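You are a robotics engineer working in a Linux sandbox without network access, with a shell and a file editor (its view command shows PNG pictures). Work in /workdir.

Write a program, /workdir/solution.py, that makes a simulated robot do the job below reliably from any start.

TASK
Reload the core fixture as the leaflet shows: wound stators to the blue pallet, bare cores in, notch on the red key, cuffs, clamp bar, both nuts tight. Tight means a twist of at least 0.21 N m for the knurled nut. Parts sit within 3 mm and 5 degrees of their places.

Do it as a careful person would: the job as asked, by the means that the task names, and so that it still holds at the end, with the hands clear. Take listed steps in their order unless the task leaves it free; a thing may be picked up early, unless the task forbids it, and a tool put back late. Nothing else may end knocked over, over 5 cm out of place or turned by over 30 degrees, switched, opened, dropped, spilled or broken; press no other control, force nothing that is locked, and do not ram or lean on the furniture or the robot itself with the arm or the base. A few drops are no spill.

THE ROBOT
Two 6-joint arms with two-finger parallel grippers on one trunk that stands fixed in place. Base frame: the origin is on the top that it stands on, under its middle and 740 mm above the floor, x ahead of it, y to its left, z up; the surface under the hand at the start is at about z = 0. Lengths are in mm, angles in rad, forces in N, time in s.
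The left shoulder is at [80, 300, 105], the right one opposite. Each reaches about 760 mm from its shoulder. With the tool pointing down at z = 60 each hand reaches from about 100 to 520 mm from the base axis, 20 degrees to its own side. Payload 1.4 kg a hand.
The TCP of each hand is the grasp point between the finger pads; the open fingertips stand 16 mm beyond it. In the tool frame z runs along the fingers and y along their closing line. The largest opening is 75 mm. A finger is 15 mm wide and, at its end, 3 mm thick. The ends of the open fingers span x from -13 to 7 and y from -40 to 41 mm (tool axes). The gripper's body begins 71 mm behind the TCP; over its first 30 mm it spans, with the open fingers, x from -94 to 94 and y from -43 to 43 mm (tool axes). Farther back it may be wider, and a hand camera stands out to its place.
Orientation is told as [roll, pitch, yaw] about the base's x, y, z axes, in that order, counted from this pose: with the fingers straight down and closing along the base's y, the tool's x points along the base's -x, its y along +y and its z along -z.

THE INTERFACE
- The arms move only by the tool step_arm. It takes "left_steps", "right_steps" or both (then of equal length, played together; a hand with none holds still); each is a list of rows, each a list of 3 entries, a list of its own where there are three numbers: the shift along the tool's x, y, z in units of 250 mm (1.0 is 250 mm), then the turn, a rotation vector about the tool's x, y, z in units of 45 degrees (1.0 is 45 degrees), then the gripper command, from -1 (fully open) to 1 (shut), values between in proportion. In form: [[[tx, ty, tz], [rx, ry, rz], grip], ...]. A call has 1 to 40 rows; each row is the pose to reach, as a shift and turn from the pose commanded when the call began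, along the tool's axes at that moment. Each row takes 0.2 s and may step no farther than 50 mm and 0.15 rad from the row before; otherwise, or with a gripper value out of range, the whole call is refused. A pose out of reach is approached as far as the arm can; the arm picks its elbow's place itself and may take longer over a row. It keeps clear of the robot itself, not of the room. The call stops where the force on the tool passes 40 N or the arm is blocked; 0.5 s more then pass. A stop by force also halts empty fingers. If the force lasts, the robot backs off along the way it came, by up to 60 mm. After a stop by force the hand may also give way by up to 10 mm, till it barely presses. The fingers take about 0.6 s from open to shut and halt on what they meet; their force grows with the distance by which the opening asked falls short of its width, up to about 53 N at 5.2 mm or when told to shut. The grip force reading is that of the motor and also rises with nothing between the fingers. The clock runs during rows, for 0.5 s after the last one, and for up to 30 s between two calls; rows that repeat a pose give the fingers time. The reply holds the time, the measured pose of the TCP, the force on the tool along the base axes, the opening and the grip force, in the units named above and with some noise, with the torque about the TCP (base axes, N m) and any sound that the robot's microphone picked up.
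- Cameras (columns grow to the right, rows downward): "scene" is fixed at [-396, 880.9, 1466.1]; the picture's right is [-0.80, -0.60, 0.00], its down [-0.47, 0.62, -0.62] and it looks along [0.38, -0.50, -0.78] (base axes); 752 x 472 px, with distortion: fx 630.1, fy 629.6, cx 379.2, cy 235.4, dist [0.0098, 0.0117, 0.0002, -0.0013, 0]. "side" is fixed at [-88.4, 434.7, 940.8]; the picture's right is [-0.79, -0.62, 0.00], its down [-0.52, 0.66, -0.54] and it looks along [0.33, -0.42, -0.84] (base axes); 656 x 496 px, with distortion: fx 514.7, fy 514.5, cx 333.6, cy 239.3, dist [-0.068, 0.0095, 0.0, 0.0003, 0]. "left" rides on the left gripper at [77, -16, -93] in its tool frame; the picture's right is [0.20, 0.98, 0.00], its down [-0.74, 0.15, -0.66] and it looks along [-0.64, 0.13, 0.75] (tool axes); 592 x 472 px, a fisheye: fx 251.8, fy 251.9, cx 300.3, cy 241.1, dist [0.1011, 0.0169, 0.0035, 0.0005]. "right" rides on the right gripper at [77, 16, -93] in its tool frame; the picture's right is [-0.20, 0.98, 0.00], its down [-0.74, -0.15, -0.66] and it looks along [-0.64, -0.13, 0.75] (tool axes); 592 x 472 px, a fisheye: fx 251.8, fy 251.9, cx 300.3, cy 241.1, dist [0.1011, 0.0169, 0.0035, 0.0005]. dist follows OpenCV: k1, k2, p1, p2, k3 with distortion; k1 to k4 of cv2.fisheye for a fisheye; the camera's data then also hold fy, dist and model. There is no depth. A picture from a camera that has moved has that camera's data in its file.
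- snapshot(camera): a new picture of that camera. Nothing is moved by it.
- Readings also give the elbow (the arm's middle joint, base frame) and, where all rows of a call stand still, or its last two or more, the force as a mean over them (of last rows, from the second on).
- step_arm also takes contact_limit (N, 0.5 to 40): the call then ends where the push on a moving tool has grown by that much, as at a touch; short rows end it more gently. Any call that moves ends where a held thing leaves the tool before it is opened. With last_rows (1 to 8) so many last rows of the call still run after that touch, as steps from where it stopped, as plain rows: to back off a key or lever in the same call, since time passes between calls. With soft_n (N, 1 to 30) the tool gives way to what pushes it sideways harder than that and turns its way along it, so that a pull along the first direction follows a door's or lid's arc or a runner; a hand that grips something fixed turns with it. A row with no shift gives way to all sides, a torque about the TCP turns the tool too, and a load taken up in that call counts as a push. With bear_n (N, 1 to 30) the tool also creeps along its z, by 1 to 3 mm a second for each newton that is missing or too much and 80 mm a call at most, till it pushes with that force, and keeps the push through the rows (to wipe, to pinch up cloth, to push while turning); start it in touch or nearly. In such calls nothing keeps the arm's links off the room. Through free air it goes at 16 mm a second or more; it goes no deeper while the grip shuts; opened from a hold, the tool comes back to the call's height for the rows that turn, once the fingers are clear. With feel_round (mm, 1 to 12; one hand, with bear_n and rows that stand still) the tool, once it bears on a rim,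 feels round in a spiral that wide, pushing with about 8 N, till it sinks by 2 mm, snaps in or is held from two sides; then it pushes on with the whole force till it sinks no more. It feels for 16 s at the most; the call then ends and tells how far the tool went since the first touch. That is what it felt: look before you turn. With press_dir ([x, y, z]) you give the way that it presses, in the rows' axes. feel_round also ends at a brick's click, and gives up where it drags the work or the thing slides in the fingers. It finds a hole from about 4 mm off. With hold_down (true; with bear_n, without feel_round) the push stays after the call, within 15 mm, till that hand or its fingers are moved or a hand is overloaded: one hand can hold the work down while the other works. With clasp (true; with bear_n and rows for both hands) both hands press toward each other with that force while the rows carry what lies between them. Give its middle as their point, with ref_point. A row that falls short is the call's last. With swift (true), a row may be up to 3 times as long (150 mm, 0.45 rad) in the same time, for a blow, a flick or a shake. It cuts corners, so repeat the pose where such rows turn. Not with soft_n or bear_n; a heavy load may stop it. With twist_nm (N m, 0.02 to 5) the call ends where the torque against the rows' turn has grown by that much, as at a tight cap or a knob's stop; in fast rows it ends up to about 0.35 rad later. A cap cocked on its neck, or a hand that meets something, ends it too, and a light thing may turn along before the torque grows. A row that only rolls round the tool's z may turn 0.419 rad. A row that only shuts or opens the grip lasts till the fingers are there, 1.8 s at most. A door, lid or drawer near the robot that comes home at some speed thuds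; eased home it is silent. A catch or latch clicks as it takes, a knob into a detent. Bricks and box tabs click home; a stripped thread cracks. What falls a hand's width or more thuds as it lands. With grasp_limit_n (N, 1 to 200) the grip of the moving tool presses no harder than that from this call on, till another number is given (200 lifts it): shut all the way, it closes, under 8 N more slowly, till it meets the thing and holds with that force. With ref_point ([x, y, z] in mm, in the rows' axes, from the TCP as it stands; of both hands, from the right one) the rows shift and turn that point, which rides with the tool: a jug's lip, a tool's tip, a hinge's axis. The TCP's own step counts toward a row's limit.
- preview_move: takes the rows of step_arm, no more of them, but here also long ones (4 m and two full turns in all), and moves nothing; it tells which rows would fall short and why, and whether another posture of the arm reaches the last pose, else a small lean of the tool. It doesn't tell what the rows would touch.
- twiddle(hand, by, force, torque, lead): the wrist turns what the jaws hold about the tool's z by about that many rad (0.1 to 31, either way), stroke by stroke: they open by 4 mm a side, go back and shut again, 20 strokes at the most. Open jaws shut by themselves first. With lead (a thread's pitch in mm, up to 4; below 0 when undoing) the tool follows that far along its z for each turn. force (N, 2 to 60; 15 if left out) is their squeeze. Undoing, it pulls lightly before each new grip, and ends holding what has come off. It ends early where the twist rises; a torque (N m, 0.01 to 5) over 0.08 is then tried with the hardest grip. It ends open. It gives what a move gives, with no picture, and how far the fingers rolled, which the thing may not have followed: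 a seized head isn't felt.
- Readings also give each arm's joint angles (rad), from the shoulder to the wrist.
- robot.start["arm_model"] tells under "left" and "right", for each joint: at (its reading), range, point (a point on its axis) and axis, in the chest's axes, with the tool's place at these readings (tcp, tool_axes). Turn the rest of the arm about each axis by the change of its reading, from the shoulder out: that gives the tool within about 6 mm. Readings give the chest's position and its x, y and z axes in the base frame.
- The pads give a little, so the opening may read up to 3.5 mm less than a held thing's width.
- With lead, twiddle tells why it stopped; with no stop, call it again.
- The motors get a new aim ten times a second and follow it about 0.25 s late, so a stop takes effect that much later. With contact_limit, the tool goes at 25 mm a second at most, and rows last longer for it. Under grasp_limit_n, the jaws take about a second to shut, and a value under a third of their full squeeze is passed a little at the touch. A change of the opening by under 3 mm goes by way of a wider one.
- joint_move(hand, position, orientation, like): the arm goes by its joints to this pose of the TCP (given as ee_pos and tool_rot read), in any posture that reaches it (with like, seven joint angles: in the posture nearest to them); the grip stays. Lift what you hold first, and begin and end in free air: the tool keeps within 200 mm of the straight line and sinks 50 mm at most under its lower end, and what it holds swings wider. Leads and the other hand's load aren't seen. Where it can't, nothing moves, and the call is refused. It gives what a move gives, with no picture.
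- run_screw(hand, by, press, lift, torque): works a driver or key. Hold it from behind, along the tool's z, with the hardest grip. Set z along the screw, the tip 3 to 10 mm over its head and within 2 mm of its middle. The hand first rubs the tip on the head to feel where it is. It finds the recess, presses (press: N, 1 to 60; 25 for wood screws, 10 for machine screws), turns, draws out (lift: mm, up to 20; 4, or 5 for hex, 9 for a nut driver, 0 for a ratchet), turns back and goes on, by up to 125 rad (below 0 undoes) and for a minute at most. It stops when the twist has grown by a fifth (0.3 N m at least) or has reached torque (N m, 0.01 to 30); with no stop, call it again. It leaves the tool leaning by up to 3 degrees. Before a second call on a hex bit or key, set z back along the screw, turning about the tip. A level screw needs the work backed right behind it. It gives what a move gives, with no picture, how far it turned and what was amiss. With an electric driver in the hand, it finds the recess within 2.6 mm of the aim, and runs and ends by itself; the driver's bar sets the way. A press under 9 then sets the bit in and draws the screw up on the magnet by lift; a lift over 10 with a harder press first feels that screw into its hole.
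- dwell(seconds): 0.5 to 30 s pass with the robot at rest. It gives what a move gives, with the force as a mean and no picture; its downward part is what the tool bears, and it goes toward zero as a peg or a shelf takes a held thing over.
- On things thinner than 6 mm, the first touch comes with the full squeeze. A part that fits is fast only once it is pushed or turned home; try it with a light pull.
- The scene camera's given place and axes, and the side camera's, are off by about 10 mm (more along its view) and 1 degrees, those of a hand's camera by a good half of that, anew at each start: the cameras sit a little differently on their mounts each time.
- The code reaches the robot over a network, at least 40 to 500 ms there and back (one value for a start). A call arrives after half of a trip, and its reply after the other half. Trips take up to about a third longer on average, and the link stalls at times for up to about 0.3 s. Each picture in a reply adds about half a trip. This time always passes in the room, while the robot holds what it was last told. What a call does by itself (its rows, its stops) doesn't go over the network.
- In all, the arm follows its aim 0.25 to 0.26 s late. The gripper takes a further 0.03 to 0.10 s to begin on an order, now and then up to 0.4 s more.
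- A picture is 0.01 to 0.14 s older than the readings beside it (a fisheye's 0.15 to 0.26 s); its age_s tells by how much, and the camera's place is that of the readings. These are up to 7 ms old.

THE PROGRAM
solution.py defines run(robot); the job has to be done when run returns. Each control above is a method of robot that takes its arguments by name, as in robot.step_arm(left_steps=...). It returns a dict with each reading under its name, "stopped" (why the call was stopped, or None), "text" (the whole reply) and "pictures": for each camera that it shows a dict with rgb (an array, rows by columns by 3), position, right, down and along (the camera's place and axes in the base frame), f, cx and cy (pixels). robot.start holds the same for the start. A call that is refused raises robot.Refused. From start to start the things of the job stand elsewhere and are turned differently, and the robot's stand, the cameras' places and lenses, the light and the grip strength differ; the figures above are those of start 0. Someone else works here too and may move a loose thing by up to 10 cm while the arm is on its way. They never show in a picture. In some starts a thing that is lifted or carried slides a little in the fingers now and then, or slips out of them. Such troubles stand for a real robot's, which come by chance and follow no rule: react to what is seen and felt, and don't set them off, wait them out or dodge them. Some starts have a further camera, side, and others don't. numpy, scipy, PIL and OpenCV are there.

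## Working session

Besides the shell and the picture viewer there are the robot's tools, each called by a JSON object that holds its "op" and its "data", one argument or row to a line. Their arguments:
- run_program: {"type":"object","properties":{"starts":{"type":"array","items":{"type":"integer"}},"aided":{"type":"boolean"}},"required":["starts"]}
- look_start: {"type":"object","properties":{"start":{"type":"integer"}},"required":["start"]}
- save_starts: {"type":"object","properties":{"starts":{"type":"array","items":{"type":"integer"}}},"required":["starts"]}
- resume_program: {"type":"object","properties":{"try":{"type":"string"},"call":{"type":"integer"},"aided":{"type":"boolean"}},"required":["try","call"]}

Start 0 reads:
clock: 0.0
left_ee_pos: [397.9, 294.3, 116.8]
left_tool_rot: [-0.009, 0.01, 0.003]
left_contact_force: [0.5, -0.2, -0.9]
left_wrist_torque: [-0.04, 0.04, 0.02]
left_gripper_width: 75.0
left_grasp_force: 0.1
left_joint angles: [0.01, 0.442, 0.0, 1.319, 1.393, 1.562, 0.014]
left_elbow: [194.1, 302.7, 342.2]
right_ee_pos: [397.9, -294.8, 122.2]
right_tool_rot: [0.009, 0.018, -0.005]
right_contact_force: [-0.3, 0.1, -0.7]
right_wrist_torque: [0.0, -0.02, 0.02]
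right_gripper_width: 75.0
right_grasp_force: 0.1
right_joint angles: [0.009, 0.45, 0.0, 1.286, 1.424, 1.562, 0.014]
right_elbow: [194.7, -300.7, 341.0]
chest position: [0.1, -0.1, 105.0]
chest axes: [[1.0, 0.0, 0.0], [0.0, 1.0, 0.0], [0.0, 0.0, 1.0]]
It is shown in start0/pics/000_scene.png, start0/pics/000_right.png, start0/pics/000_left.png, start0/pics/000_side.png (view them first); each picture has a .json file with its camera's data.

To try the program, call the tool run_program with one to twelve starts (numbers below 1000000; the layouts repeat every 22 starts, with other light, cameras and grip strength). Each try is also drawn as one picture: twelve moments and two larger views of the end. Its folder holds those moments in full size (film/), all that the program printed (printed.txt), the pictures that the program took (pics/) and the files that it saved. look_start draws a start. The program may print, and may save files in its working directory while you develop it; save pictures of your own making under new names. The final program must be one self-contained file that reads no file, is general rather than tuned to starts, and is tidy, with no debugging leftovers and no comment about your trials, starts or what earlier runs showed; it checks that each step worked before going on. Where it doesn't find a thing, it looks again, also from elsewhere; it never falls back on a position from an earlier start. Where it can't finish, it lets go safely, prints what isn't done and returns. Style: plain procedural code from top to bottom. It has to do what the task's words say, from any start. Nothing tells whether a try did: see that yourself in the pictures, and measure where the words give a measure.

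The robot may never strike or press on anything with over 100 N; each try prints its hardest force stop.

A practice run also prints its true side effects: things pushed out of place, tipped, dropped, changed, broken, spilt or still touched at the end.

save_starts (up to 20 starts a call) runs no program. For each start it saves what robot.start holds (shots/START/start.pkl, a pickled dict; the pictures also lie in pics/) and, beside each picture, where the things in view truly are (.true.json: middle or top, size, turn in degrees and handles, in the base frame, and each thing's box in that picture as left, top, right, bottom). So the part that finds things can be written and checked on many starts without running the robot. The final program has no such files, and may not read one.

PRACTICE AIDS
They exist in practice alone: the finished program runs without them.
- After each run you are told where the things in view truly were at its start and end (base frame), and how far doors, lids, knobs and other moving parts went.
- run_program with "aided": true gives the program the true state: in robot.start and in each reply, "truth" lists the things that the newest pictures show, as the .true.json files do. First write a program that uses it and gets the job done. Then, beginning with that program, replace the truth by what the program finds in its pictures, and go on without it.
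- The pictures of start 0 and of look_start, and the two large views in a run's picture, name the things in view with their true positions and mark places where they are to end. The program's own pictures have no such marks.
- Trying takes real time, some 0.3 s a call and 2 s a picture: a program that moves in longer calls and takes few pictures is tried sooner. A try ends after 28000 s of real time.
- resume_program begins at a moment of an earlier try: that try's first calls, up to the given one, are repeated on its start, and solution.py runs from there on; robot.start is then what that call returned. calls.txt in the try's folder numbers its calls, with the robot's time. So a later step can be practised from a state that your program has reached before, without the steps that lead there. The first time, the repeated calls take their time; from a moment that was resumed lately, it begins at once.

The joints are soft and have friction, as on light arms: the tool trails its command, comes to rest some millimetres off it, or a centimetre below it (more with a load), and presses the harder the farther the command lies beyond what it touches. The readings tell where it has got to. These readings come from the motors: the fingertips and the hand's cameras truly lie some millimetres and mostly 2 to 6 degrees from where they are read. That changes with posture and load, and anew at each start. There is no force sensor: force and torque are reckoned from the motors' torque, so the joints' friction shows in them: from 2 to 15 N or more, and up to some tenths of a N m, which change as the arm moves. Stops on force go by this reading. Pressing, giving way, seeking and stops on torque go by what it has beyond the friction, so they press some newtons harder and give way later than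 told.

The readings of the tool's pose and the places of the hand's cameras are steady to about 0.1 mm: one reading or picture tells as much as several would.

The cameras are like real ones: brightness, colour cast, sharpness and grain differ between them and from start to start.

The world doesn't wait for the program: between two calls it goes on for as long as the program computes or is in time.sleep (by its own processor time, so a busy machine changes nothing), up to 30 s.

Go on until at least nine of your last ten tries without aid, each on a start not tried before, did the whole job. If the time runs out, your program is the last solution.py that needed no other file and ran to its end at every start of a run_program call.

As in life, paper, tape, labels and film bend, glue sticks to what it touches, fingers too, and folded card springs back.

```bash
cd /workdir; ls -laR . | head -50; cat start0/pics/*.json; nproc; free -g; python3 -V
```

```text
.:
total 16
drwxr-xr-x  4 agent agent 4096 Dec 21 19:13 .
drwxr-xr-x 22 root  root  4096 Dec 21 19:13 ..
drwxr-xr-x  2 agent agent 4096 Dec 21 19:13 pics
drwxr-xr-x  3 agent agent 4096 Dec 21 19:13 start0

./pics:
total 8
drwxr-xr-x 2 agent agent 4096 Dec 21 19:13 .
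drwxr-xr-x 4 agent agent 4096 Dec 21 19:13 ..

./start0:
total 12
drwxr-xr-x 3 agent agent 4096 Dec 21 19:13 .
drwxr-xr-x 4 agent agent 4096 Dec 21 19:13 ..
drwxr-xr-x 2 agent agent 4096 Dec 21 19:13 pics

./start0/pics:
total 1628
drwxr-xr-x 2 agent agent   4096 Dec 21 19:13 .
drwxr-xr-x 3 agent agent   4096 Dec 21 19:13 ..
-rw-r--r-- 1 agent agent    271 Jan  1  1970 000_left.json
-rw-r--r-- 1 agent agent 359765 Jan  1  1970 000_left.png
-rw-r--r-- 1 agent agent    271 Jan  1  1970 000_right.json
-rw-r--r-- 1 agent agent 372184 Jan  1  1970 000_right.png
-rw-r--r-- 1 agent agent    275 Jan  1  1970 000_scene.json
-rw-r--r-- 1 agent agent 465680 Jan  1  1970 000_scene.png
-rw-r--r-- 1 agent agent    268 Jan  1  1970 000_side.json
-rw-r--r-- 1 agent agent 440833 Jan  1  1970 000_side.png
{"position": [321.7, 280.6, 211.4], "right": [-0.2069, 0.9783, -0.0075], "down": [0.7459, 0.1628, 0.6459], "along": [0.6331, 0.1279, -0.7634], "f": 251.8, "cx": 300.3, "cy": 241.1, "fy": 251.9, "dist": [0.1011, 0.0169, 0.0035, 0.0005], "model": "fisheye", "age_s": 0.191}{"position": [322.0, -279.1, 217.8], "right": [0.2081, 0.9781, 0.0037], "down": [0.7498, -0.162, 0.6415], "along": [0.6281, -0.1308, -0.7671], "f": 251.8, "cx": 300.3, "cy": 241.1, "fy": 251.9, "dist": [0.1011, 0.0169, 0.0035, 0.0005], "model": "fisheye", "age_s": 0.169}{"position": [-396.0, 880.9, 1466.1], "right": [-0.7967, -0.6044, 0.0], "down": [-0.4734, 0.6239, -0.6218], "along": [0.3758, -0.4954, -0.7832], "f": 630.1, "cx": 379.2, "cy": 235.4, "fy": 629.6, "dist": [0.0098, 0.0117, 0.0002, -0.0013, 0], "model": "radial", "age_s": 0.11}{"position": [-88.4, 434.7, 940.8], "right": [-0.7862, -0.6179, 0.0], "down": [-0.5218, 0.664, -0.5355], "along": [0.3309, -0.421, -0.8445], "f": 514.7, "cx": 333.6, "cy": 239.3, "fy":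 514.5, "dist": [-0.068, 0.0095, 0.0, 0.0003, 0], "model": "radial", "age_s": 0.057}2
               total        used        free      shared  buff/cache   available
Mem:               3           0           3           0           0           3
Swap:              0           0           0
Python 3.13.15
```

View /workdir/start0/pics/000_scene.png

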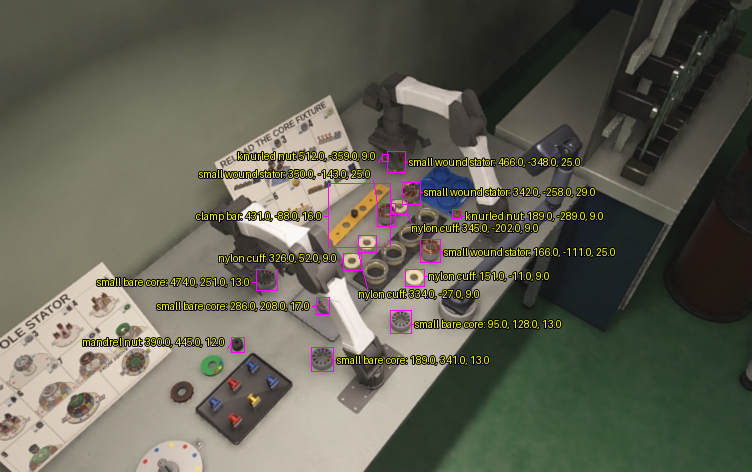

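View /workdir/start0/pics/000_side.png

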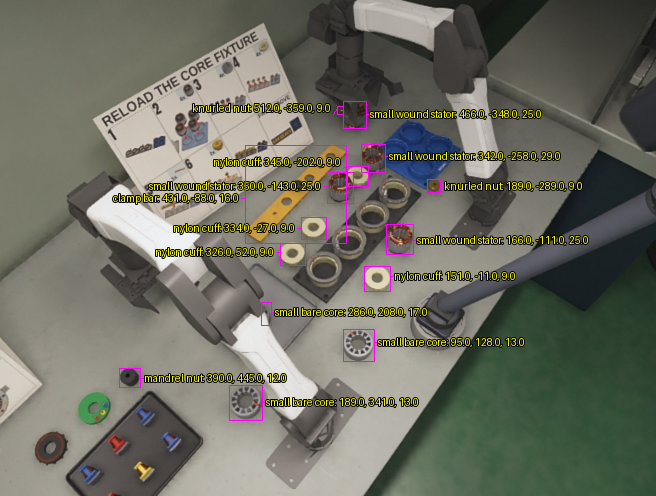

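View /workdir/start0/pics/000_left.png

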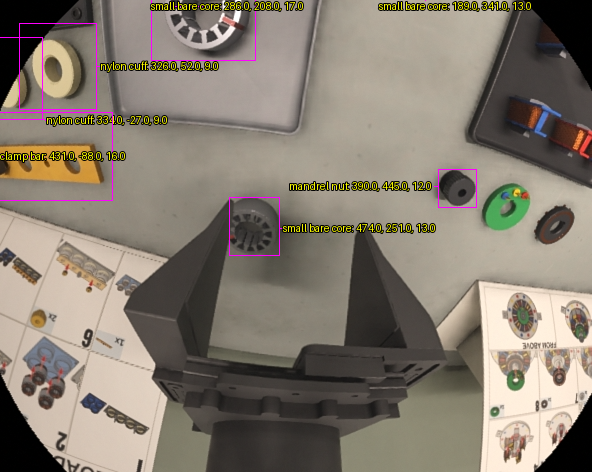

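View /workdir/start0/pics/000_right.png

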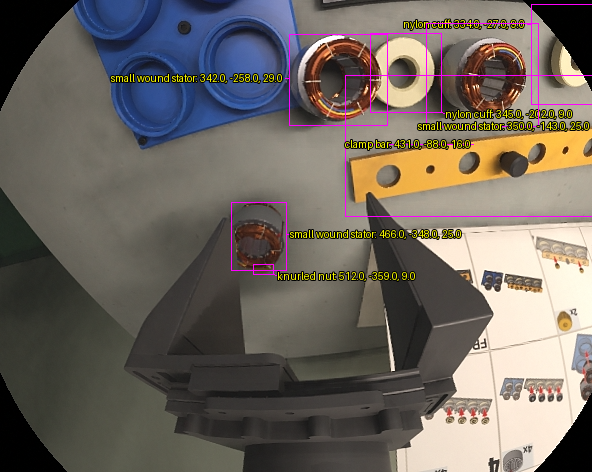

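{"op": "save_starts", "data": {
  "starts": [0,1,2,3,4,5,6,7,8,9,10,11,12,13,14,15,16,17,18,19]
}}

```text
shots/0: start.pkl, pics/000_scene.true.json, pics/000_right.true.json, pics/000_left.true.json, pics/000_side.true.json
shots/1: start.pkl, pics/000_scene.true.json, pics/000_right.true.json, pics/000_left.true.json, pics/000_side.true.json
shots/2: start.pkl, pics/000_scene.true.json, pics/000_right.true.json, pics/000_left.true.json, pics/000_side.true.json
shots/3: start.pkl, pics/000_scene.true.json, pics/000_right.true.json, pics/000_left.true.json, pics/000_side.true.json
shots/4: start.pkl, pics/000_scene.true.json, pics/000_right.true.json, pics/000_left.true.json, pics/000_side.true.json
shots/5: start.pkl, pics/000_scene.true.json, pics/000_right.true.json, pics/000_left.true.json, pics/000_side.true.json
shots/6: start.pkl, pics/000_scene.true.json, pics/000_right.true.json, pics/000_left.true.json, pics/000_side.true.json
shots/7: start.pkl, pics/000_scene.true.json, pics/000_right.true.json, pics/000_left.true.json, pics/000_side.true.json
shots/8: start.pkl, pics/000_scene.true.json, pics/000_right.true.json, pics/000_left.true.json, pics/000_side.true.json
shots/9: start.pkl, pics/000_scene.true.json, pics/000_right.true.json, pics/000_left.true.json, pics/000_side.true.json
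shots/10: start.pkl, pics/000_scene.true.json, pics/000_right.true.json, pics/000_left.true.json, pics/000_side.true.json
shots/11: start.pkl, pics/000_scene.true.json, pics/000_right.true.json, pics/000_left.true.json, pics/000_side.true.json
shots/12: start.pkl, pics/000_scene.true.json, pics/000_right.true.json, pics/000_left.true.json, pics/000_side.true.json
shots/13: start.pkl, pics/000_scene.true.json, pics/000_right.true.json, pics/000_left.true.json, pics/000_side.true.json
shots/14: start.pkl, pics/000_scene.true.json, pics/000_right.true.json, pics/000_left.true.json, pics/000_side.true.json
shots/15: start.pkl, pics/000_scene.true.json, pics/000_right.true.json, pics/000_left.true.json, pics/000_side.true.json
shots/16: start.pkl, pics/000_scene.true.json, pics/000_right.true.json, pics/000_left.true.json, pics/000_side.true.json
shots/17: start.pkl, pics/000_scene.true.json, pics/000_right.true.json, pics/000_left.true.json, pics/000_side.true.json
shots/18: start.pkl, pics/000_scene.true.json, pics/000_right.true.json, pics/000_left.true.json, pics/000_side.true.json
shots/19: start.pkl, pics/000_scene.true.json, pics/000_right.true.json, pics/000_left.true.json, pics/000_side.true.json
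```

{"op": "save_starts", "data": {
  "starts": [20,21,22,23,24,25,44,45]
}}

```text
shots/20: start.pkl, pics/000_scene.true.json, pics/000_right.true.json, pics/000_left.true.json, pics/000_side.true.json
shots/21: start.pkl, pics/000_scene.true.json, pics/000_right.true.json, pics/000_left.true.json, pics/000_side.true.json
shots/22: start.pkl, pics/000_scene.true.json, pics/000_right.true.json, pics/000_left.true.json, pics/000_side.true.json
shots/23: start.pkl, pics/000_scene.true.json, pics/000_right.true.json, pics/000_left.true.json, pics/000_side.true.json
shots/24: start.pkl, pics/000_scene.true.json, pics/000_right.true.json, pics/000_left.true.json, pics/000_side.true.json
shots/25: start.pkl, pics/000_scene.true.json, pics/000_right.true.json, pics/000_left.true.json, pics/000_side.true.json
shots/44: start.pkl, pics/000_scene.true.json, pics/000_right.true.json, pics/000_left.true.json, pics/000_side.true.json
shots/45: start.pkl, pics/000_scene.true.json, pics/000_right.true.json, pics/000_left.true.json, pics/000_side.true.json
```

```bash
cd /workdir; ls -R shots/0; cat shots/0/pics/000_scene.true.json; echo; python3 -c "
import pickle
d=pickle.load(open('shots/0/start.pkl','rb'))
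for k,v in d.items():
    if k=='pictures':
        for c,p in v.items(): print(c,{a:(b if a!='rgb' else b.shape) for a,b in p.items()})
    else: print(k,':',v)
"; pip list 2>/dev/null; which gcc g++ cc
```

```text
shots/0:
pics
start.pkl

shots/0/pics:
000_left.json
000_left.png
000_left.true.json
000_right.json
000_right.png
000_right.true.json
000_scene.json
000_scene.png
000_scene.true.json
000_side.json
000_side.png
000_side.true.json
{"time_s": 0.0, "things": [{"name": "small wound stator", "centre": [166.0, -111.0, 25.0], "size": [56.0, 56.0, 49.0], "yaw": 169.0, "tilt": 0, "foot_top_z": [0.0, 49.0], "box": [420, 239, 440, 262]}, {"name": "small bare core", "centre": [286.0, 208.0, 17.0], "size": [56.0, 56.0, 25.0], "yaw": -22.0, "tilt": 0, "foot_top_z": [4.0, 29.0], "box": [316, 297, 329, 314]}, {"name": "nylon cuff", "centre": [326.0, 52.0, 9.0], "size": [52.0, 52.0, 17.0], "yaw": -103.0, "tilt": 0, "foot_top_z": [0.0, 17.0], "box": [343, 253, 361, 270]}, {"name": "small wound stator", "centre": [342.0, -258.0, 29.0], "size": [56.0, 56.0, 49.0], "yaw": 70.0, "tilt": 13, "foot_top_z": [-2.0, 61.0], "box": [402, 182, 420, 204]}, {"name": "small bare core", "centre": [95.0, 128.0, 13.0], "size": [56.0, 56.0, 25.0], "yaw": -107.0, "tilt": 0, "foot_top_z": [0.0, 25.0], "box": [390, 310, 411, 333]}, {"name": "nylon cuff", "centre": [334.0, -27.0, 9.0], "size": [52.0, 52.0, 17.0], "yaw": 13.0, "tilt": 0, "foot_top_z": [0.0, 17.0], "box": [358, 235, 376, 252]}, {"name": "small wound stator", "centre": [466.0, -348.0, 25.0], "size": [56.0, 56.0, 49.0], "yaw": 11.0, "tilt": 0, "foot_top_z": [0.0, 49.0], "box": [387, 151, 405, 172]}, {"name": "small bare core", "centre": [474.0, 251.0, 13.0], "size": [56.0, 56.0, 25.0], "yaw": -158.0, "tilt": 0, "foot_top_z": [0.0, 25.0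], "box": [256, 269, 277, 290]}, {"name": "nylon cuff", "centre": [345.0, -202.0, 9.0], "size": [52.0, 52.0, 17.0], "yaw": 145.0, "tilt": 0, "foot_top_z": [0.0, 17.0], "box": [391, 199, 407, 214]}, {"name": "small wound stator", "centre": [350.0, -143.0, 25.0], "size": [56.0, 56.0, 49.0], "yaw": -112.0, "tilt": 0, "foot_top_z": [0.0, 49.0], "box": [377, 203, 395, 226]}, {"name": "small bare core", "centre": [189.0, 341.0, 13.0], "size": [56.0, 56.0, 25.0], "yaw": 109.0, "tilt": 0, "foot_top_z": [0.0, 25.0], "box": [311, 347, 333, 371]}, {"name": "nylon cuff", "centre": [151.0, -11.0, 9.0], "size": [52.0, 52.0, 17.0], "yaw": -58.0, "tilt": 0, "foot_top_z": [0.0, 17.0], "box": [405, 269, 424, 286]}, {"name": "clamp bar", "centre": [431.0, -88.0, 16.0], "size": [320.0, 44.0, 32.0], "yaw": -88.0, "tilt": 0, "foot_top_z": [0.0, 32.0], "box": [328, 183, 390, 247]}, {"name": "knurled nut", "centre": [189.0, -289.0, 9.0], "size": [28.0, 28.0, 18.0], "yaw": 167.0, "tilt": 3, "foot_top_z": [0.0, 19.0], "box": [452, 209, 461, 218]}, {"name": "knurled nut", "centre": [512.0, -359.0, 9.0], "size": [28.0, 28.0, 18.0], "yaw": 128.0, "tilt": 0, "foot_top_z": [0.0, 18.0], "box": [382, 154, 388, 161]}, {"name": "mandrel nut", "centre": [390.0, 445.0, 12.0], "size": [30.0, 30.0, 23.0], "yaw": -90.0, "tilt": 0, "foot_top_z": [0.0, 23.0], "box": [231, 337, 244, 352]}]}
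stopped : None
text : clock: 0.0
left_ee_pos: [397.9, 294.3, 116.8]
left_tool_rot: [-0.009, 0.01, 0.003]
left_contact_force: [0.5, -0.2, -0.9]
left_wrist_torque: [-0.04, 0.04, 0.02]
left_gripper_width: 75.0
left_grasp_force: 0.1
left_joint angles: [0.01, 0.442, 0.0, 1.319, 1.393, 1.562, 0.014]
left_elbow: [194.1, 302.7, 342.2]
right_ee_pos: [397.9, -294.8, 122.2]
right_tool_rot: [0.009, 0.018, -0.005]
right_contact_force: [-0.3, 0.1, -0.7]
right_wrist_torque: [0.0, -0.02, 0.02]
right_gripper_width: 75.0
right_grasp_force: 0.1
right_joint angles: [0.009, 0.45, 0.0, 1.286, 1.424, 1.562, 0.014]
right_elbow: [194.7, -300.7, 341.0]
chest position: [0.1, -0.1, 105.0]
chest axes: [[1.0, 0.0, 0.0], [0.0, 1.0, 0.0], [0.0, 0.0, 1.0]]
clock : 0.0
left_ee_pos : [397.9, 294.3, 116.8]
left_tool_rot : [-0.009, 0.01, 0.003]
left_contact_force : [0.5, -0.2, -0.9]
left_wrist_torque : [-0.04, 0.04, 0.02]
left_gripper_width : 75.0
left_grasp_force : 0.1
left_joint angles : [0.01, 0.442, 0.0, 1.319, 1.393, 1.562, 0.014]
left_elbow : [194.1, 302.7, 342.2]
right_ee_pos : [397.9, -294.8, 122.2]
right_tool_rot : [0.009, 0.018, -0.005]
right_contact_force : [-0.3, 0.1, -0.7]
right_wrist_torque : [0.0, -0.02, 0.02]
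right_gripper_width : 75.0
right_grasp_force : 0.1
right_joint angles : [0.009, 0.45, 0.0, 1.286, 1.424, 1.562, 0.014]
right_elbow : [194.7, -300.7, 341.0]
chest position : [0.1, -0.1, 105.0]
chest axes : [[1.0, 0.0, 0.0], [0.0, 1.0, 0.0], [0.0, 0.0, 1.0]]
scene {'position': array([-396. ,  880.9, 1466.1]), 'right': array([-0.7967, -0.6044,  0.    ]), 'down': array([-0.4734,  0.6239, -0.6218]), 'along': array([ 0.3758, -0.4954, -0.7832]), 'f': 630.1, 'cx': 379.2, 'cy': 235.4, 'fy': 629.6, 'dist': array([ 0.0098,  0.0117,  0.0002, -0.0013,  0.    ]), 'model': 'radial', 'age_s': 0.11, 'rgb': (472, 752, 3)}
right {'position': array([ 322. , -279.1,  217.8]), 'right': array([0.2081, 0.9781, 0.0037]), 'down': array([ 0.7498, -0.162 ,  0.6415]), 'along': array([ 0.6281, -0.1308, -0.7671]), 'f': 251.8, 'cx': 300.3, 'cy': 241.1, 'fy': 251.9, 'dist': array([0.1011, 0.0169, 0.0035, 0.0005]), 'model': 'fisheye', 'age_s': 0.169, 'rgb': (472, 592, 3)}
left {'position': array([321.7, 280.6, 211.4]), 'right': array([-0.2069,  0.9783, -0.0075]), 'down': array([0.7459, 0.1628, 0.6459]), 'along': array([ 0.6331,  0.1279, -0.7634]), 'f': 251.8, 'cx': 300.3, 'cy': 241.1, 'fy': 251.9, 'dist': array([0.1011, 0.0169, 0.0035, 0.0005]), 'model': 'fisheye', 'age_s': 0.191, 'rgb': (472, 592, 3)}
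side {'position': array([-88.4, 434.7, 940.8]), 'right': array([-0.7862, -0.6179,  0.    ]), 'down': array([-0.5218,  0.664 , -0.5355]), 'along': array([ 0.3309, -0.421 , -0.8445]), 'f': 514.7, 'cx': 333.6, 'cy': 239.3, 'fy': 514.5, 'dist': array([-0.068 ,  0.0095,  0.    ,  0.0003,  0.    ]), 'model': 'radial', 'age_s': 0.057, 'rgb': (496, 656, 3)}
arm_model : {'left': {'at': [0.0103, 0.44104, 0.0, 1.31947, 1.3919, 1.5619, 0.01396], 'range': [[-2.58309, 3.01942], [-1.53589, 2.05949], [0.0, 0.0], [0.03491, 3.05433], [-1.53589, 1.53589], [0.03491, 3.10669], [-2.05949, 2.05949]], 'point': [[60.0, 300.0, -40.9], [80.0, 299.8, 0.0], [80.0, 299.8, 0.0], [192.7, 298.6, 238.8], [444.6, 296.0, 251.5], [483.3, 295.6, 177.1], [443.4, 295.7, 142.2]], 'axis': [[0.0, 0.0, -1.0], [0.0103, 0.9999, 0.0], [0.0, 0.0, 0.0], [0.0103, 0.9999, 0.0], [0.0103, 0.9999, 0.0], [0.9999, -0.0103, -0.0109], [0.011, 0.0087, 0.9999]], 'slides': [False, False, False, False, False, False, False], 'tcp': [398.0, 294.4, 11.7], 'tool_axes': [[-0.9999, -0.0036, 0.011], [-0.0037, 1.0, -0.0087], [-0.011, -0.0087, -0.9999]]}, 'right': {'at': [0.0082, 0.4496, 0.0, 1.28613, 1.42332, 1.56137, 0.01379], 'range': [[-2.58309, 3.01942], [-1.53589, 2.05949], [0.0, 0.0], [0.03491, 3.05433], [-1.53589, 1.53589], [0.03491, 3.10669], [-2.05949, 2.05949]], 'point': [[60.0, -300.0, -40.9], [80.0, -299.8, 0.0], [80.0, -299.8, 0.0], [194.7, -298.9, 237.8], [446.2, -296.8, 256.8], [484.4, -296.5, 182.1], [444.3, -296.5, 147.5]], 'axis': [[0.0, 0.0, 1.0], [-0.0082, 1.0, 0.0], [0.0, 0.0, 0.0], [-0.0082, 1.0, 0.0], [-0.0082, 1.0, 0.0], [-0.9998, -0.0082, 0.0175], [-0.0175, 0.0093, -0.9998]], 'slides': [False, False, False, False, False, False, False], 'tcp': [398.0, -295.0, 17.3], 'tool_axes': [[-0.9998, 0.0056, 0.0176], [0.0058,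 0.9999, 0.0092], [-0.0175, 0.0093, -0.9998]]}}which: no gcc in (/usr/local/sbin:/usr/local/bin:/usr/sbin:/usr/bin:/sbin:/bin)
which: no g++ in (/usr/local/sbin:/usr/local/bin:/usr/sbin:/usr/bin:/sbin:/bin)
which: no cc in (/usr/local/sbin:/usr/local/bin:/usr/sbin:/usr/bin:/sbin:/bin)
```

```bash
cd /workdir; python3 -c "
import numpy, scipy, cv2, PIL
print(numpy.__version__, scipy.__version__, cv2.__version__, PIL.__version__)
try:
    import matplotlib; print('mpl')
except Exception as e: print(e)
"; python3 -m pip list 2>/dev/null; ls /usr/local/lib/python3.13/site-packages; lscpu | head -30; df -h /workdir /tmp
mkdir -p w; python3 -c "
import cv2
im=cv2.imread('shots/0/pics/000_side.png')
cv2.imwrite('w/a.png',cv2.resize(im[10:250,80:330],None,fx=5,fy=5,interpolation=cv2.INTER_CUBIC))
cv2.imwrite('w/b.png',cv2.resize(im[80:440,200:520],None,fx=4,fy=4,interpolation=cv2.INTER_CUBIC))
"
```

```text
2.3.5 1.16.1 4.12.0 12.3.0
No module named 'matplotlib'
Filesystem      Size  Used Avail Use% Mounted on
/dev/vda        252G  1.5G   80G   2% /
bash: lscpu: command not found
```

View /workdir/w/a.png

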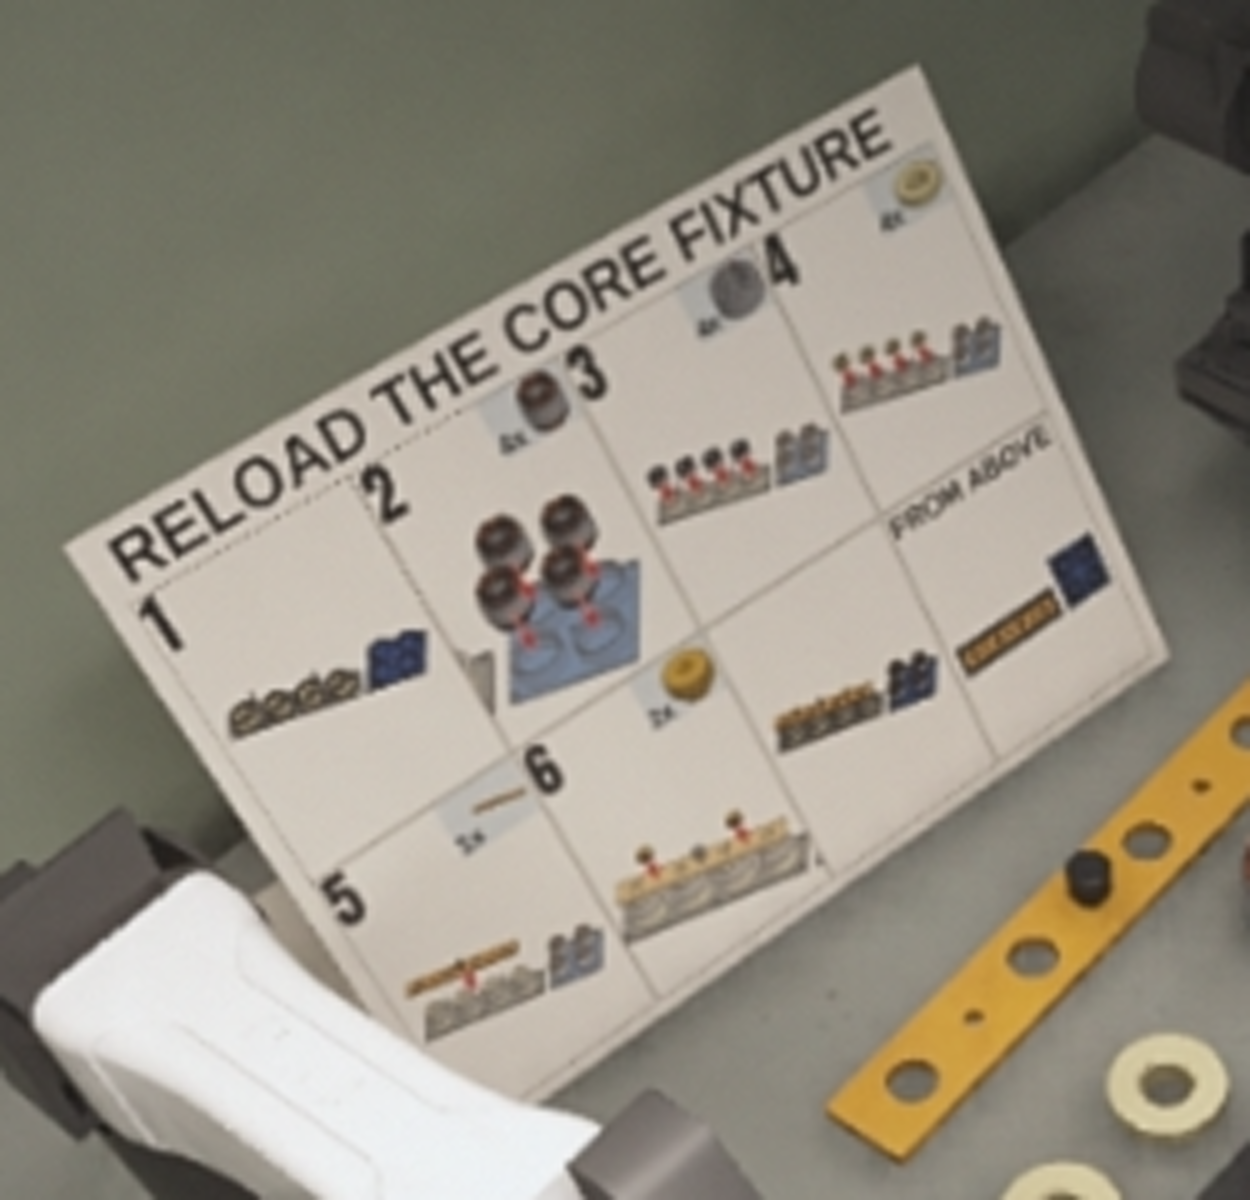

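View /workdir/w/b.png

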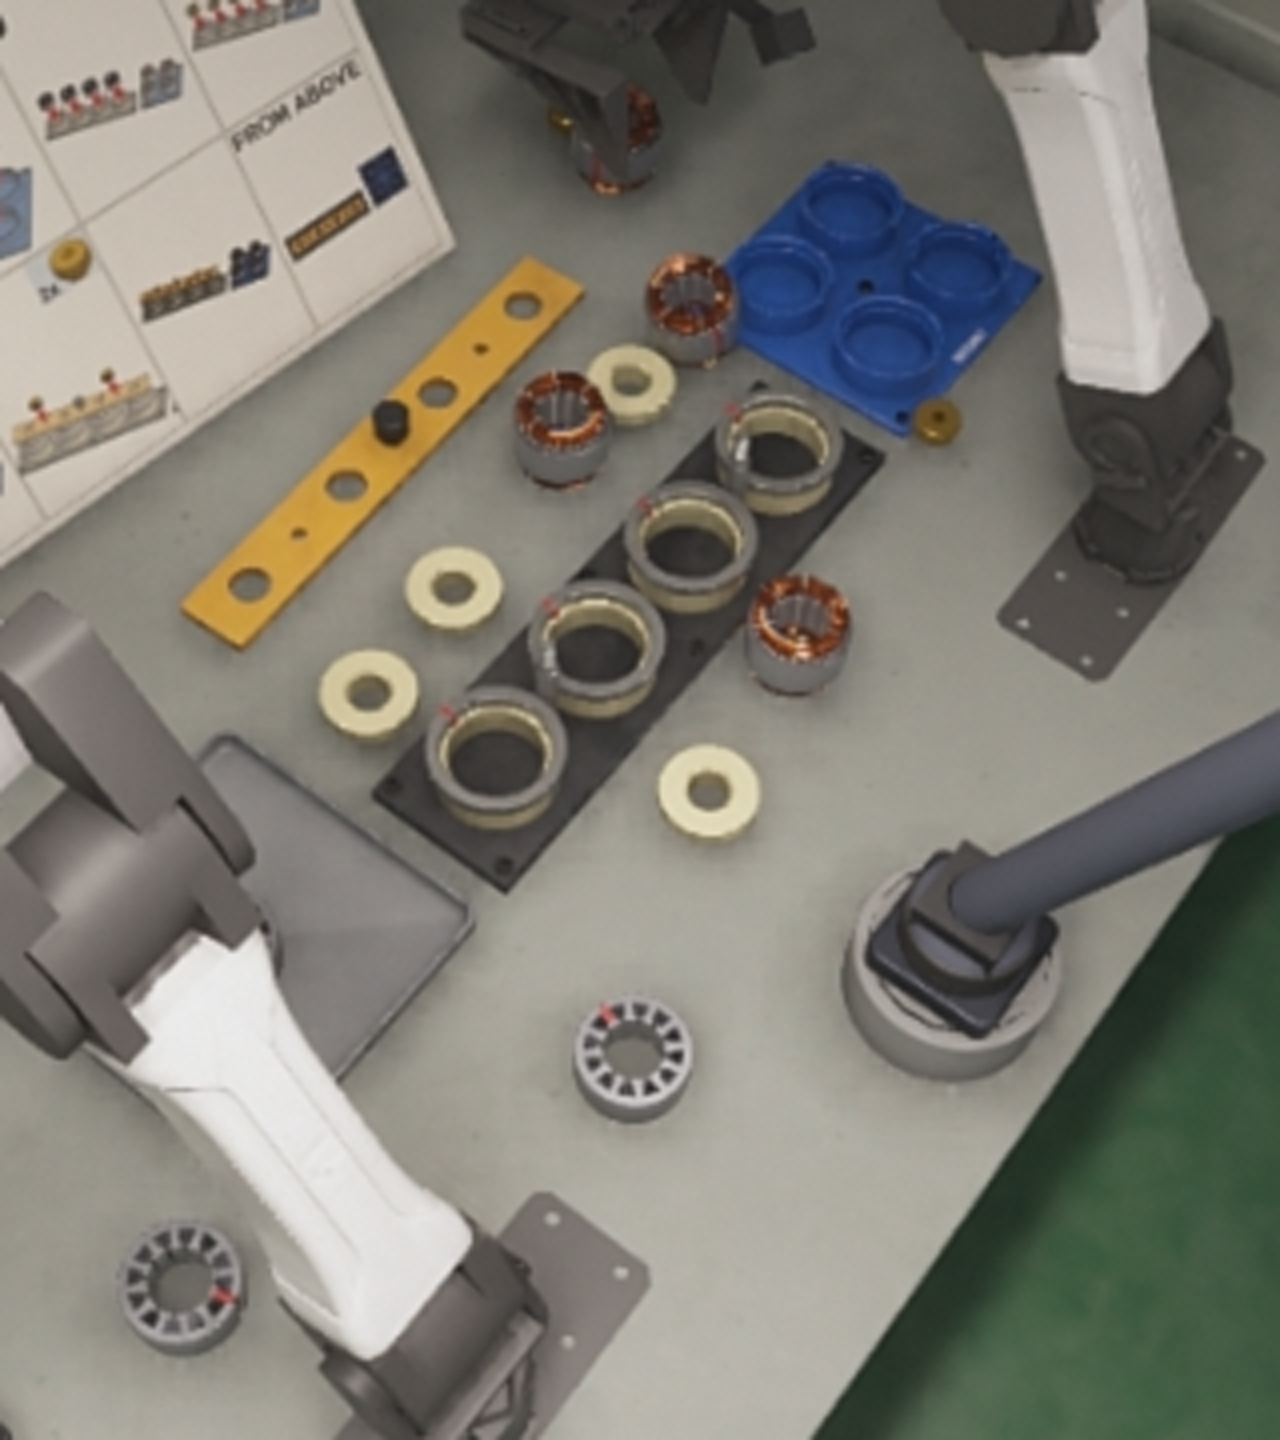

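```bash
cd /workdir; cat > w/mont.py <<'E'
import cv2, numpy as np, sys, pickle, json
def mont(ims, cols, out=None, scale=1):
    h=max(i.shape[0] for i in ims); w=max(i.shape[1] for i in ims)
    rows=(len(ims)+cols-1)//cols
    M=np.zeros((rows*h,cols*w,3),np.uint8)
    for k,i in enumerate(ims):
        M[k//cols*h:k//cols*h+i.shape[0],k%cols*w:k%cols*w+i.shape[1]]=i
    if scale!=1: M=cv2.resize(M,None,fx=scale,fy=scale,interpolation=cv2.INTER_CUBIC if scale>1 else cv2.INTER_AREA)
    if out: cv2.imwrite(out,M)
    return M
E
python3 -c "
import sys; sys.path.insert(0,'w')
from mont import *
for g in range(4):
  ims=[]
  for s in range(g*6,g*6+6):
    im=cv2.imread(f'shots/{s}/pics/000_side.png'); cv2.putText(im,str(s),(10,30),0,1,(0,0,255),2); ims.append(im)
  mont(ims,3,f'w/side{g}.png')
  ims=[]
  for s in range(g*6,g*6+6):
    im=cv2.imread(f'shots/{s}/pics/000_scene.png'); cv2.putText(im,str(s),(10,30),0,1,(0,0,255),2); ims.append(im)
  mont(ims,3,f'w/scene{g}.png')
"
```

```text
(no output)
```

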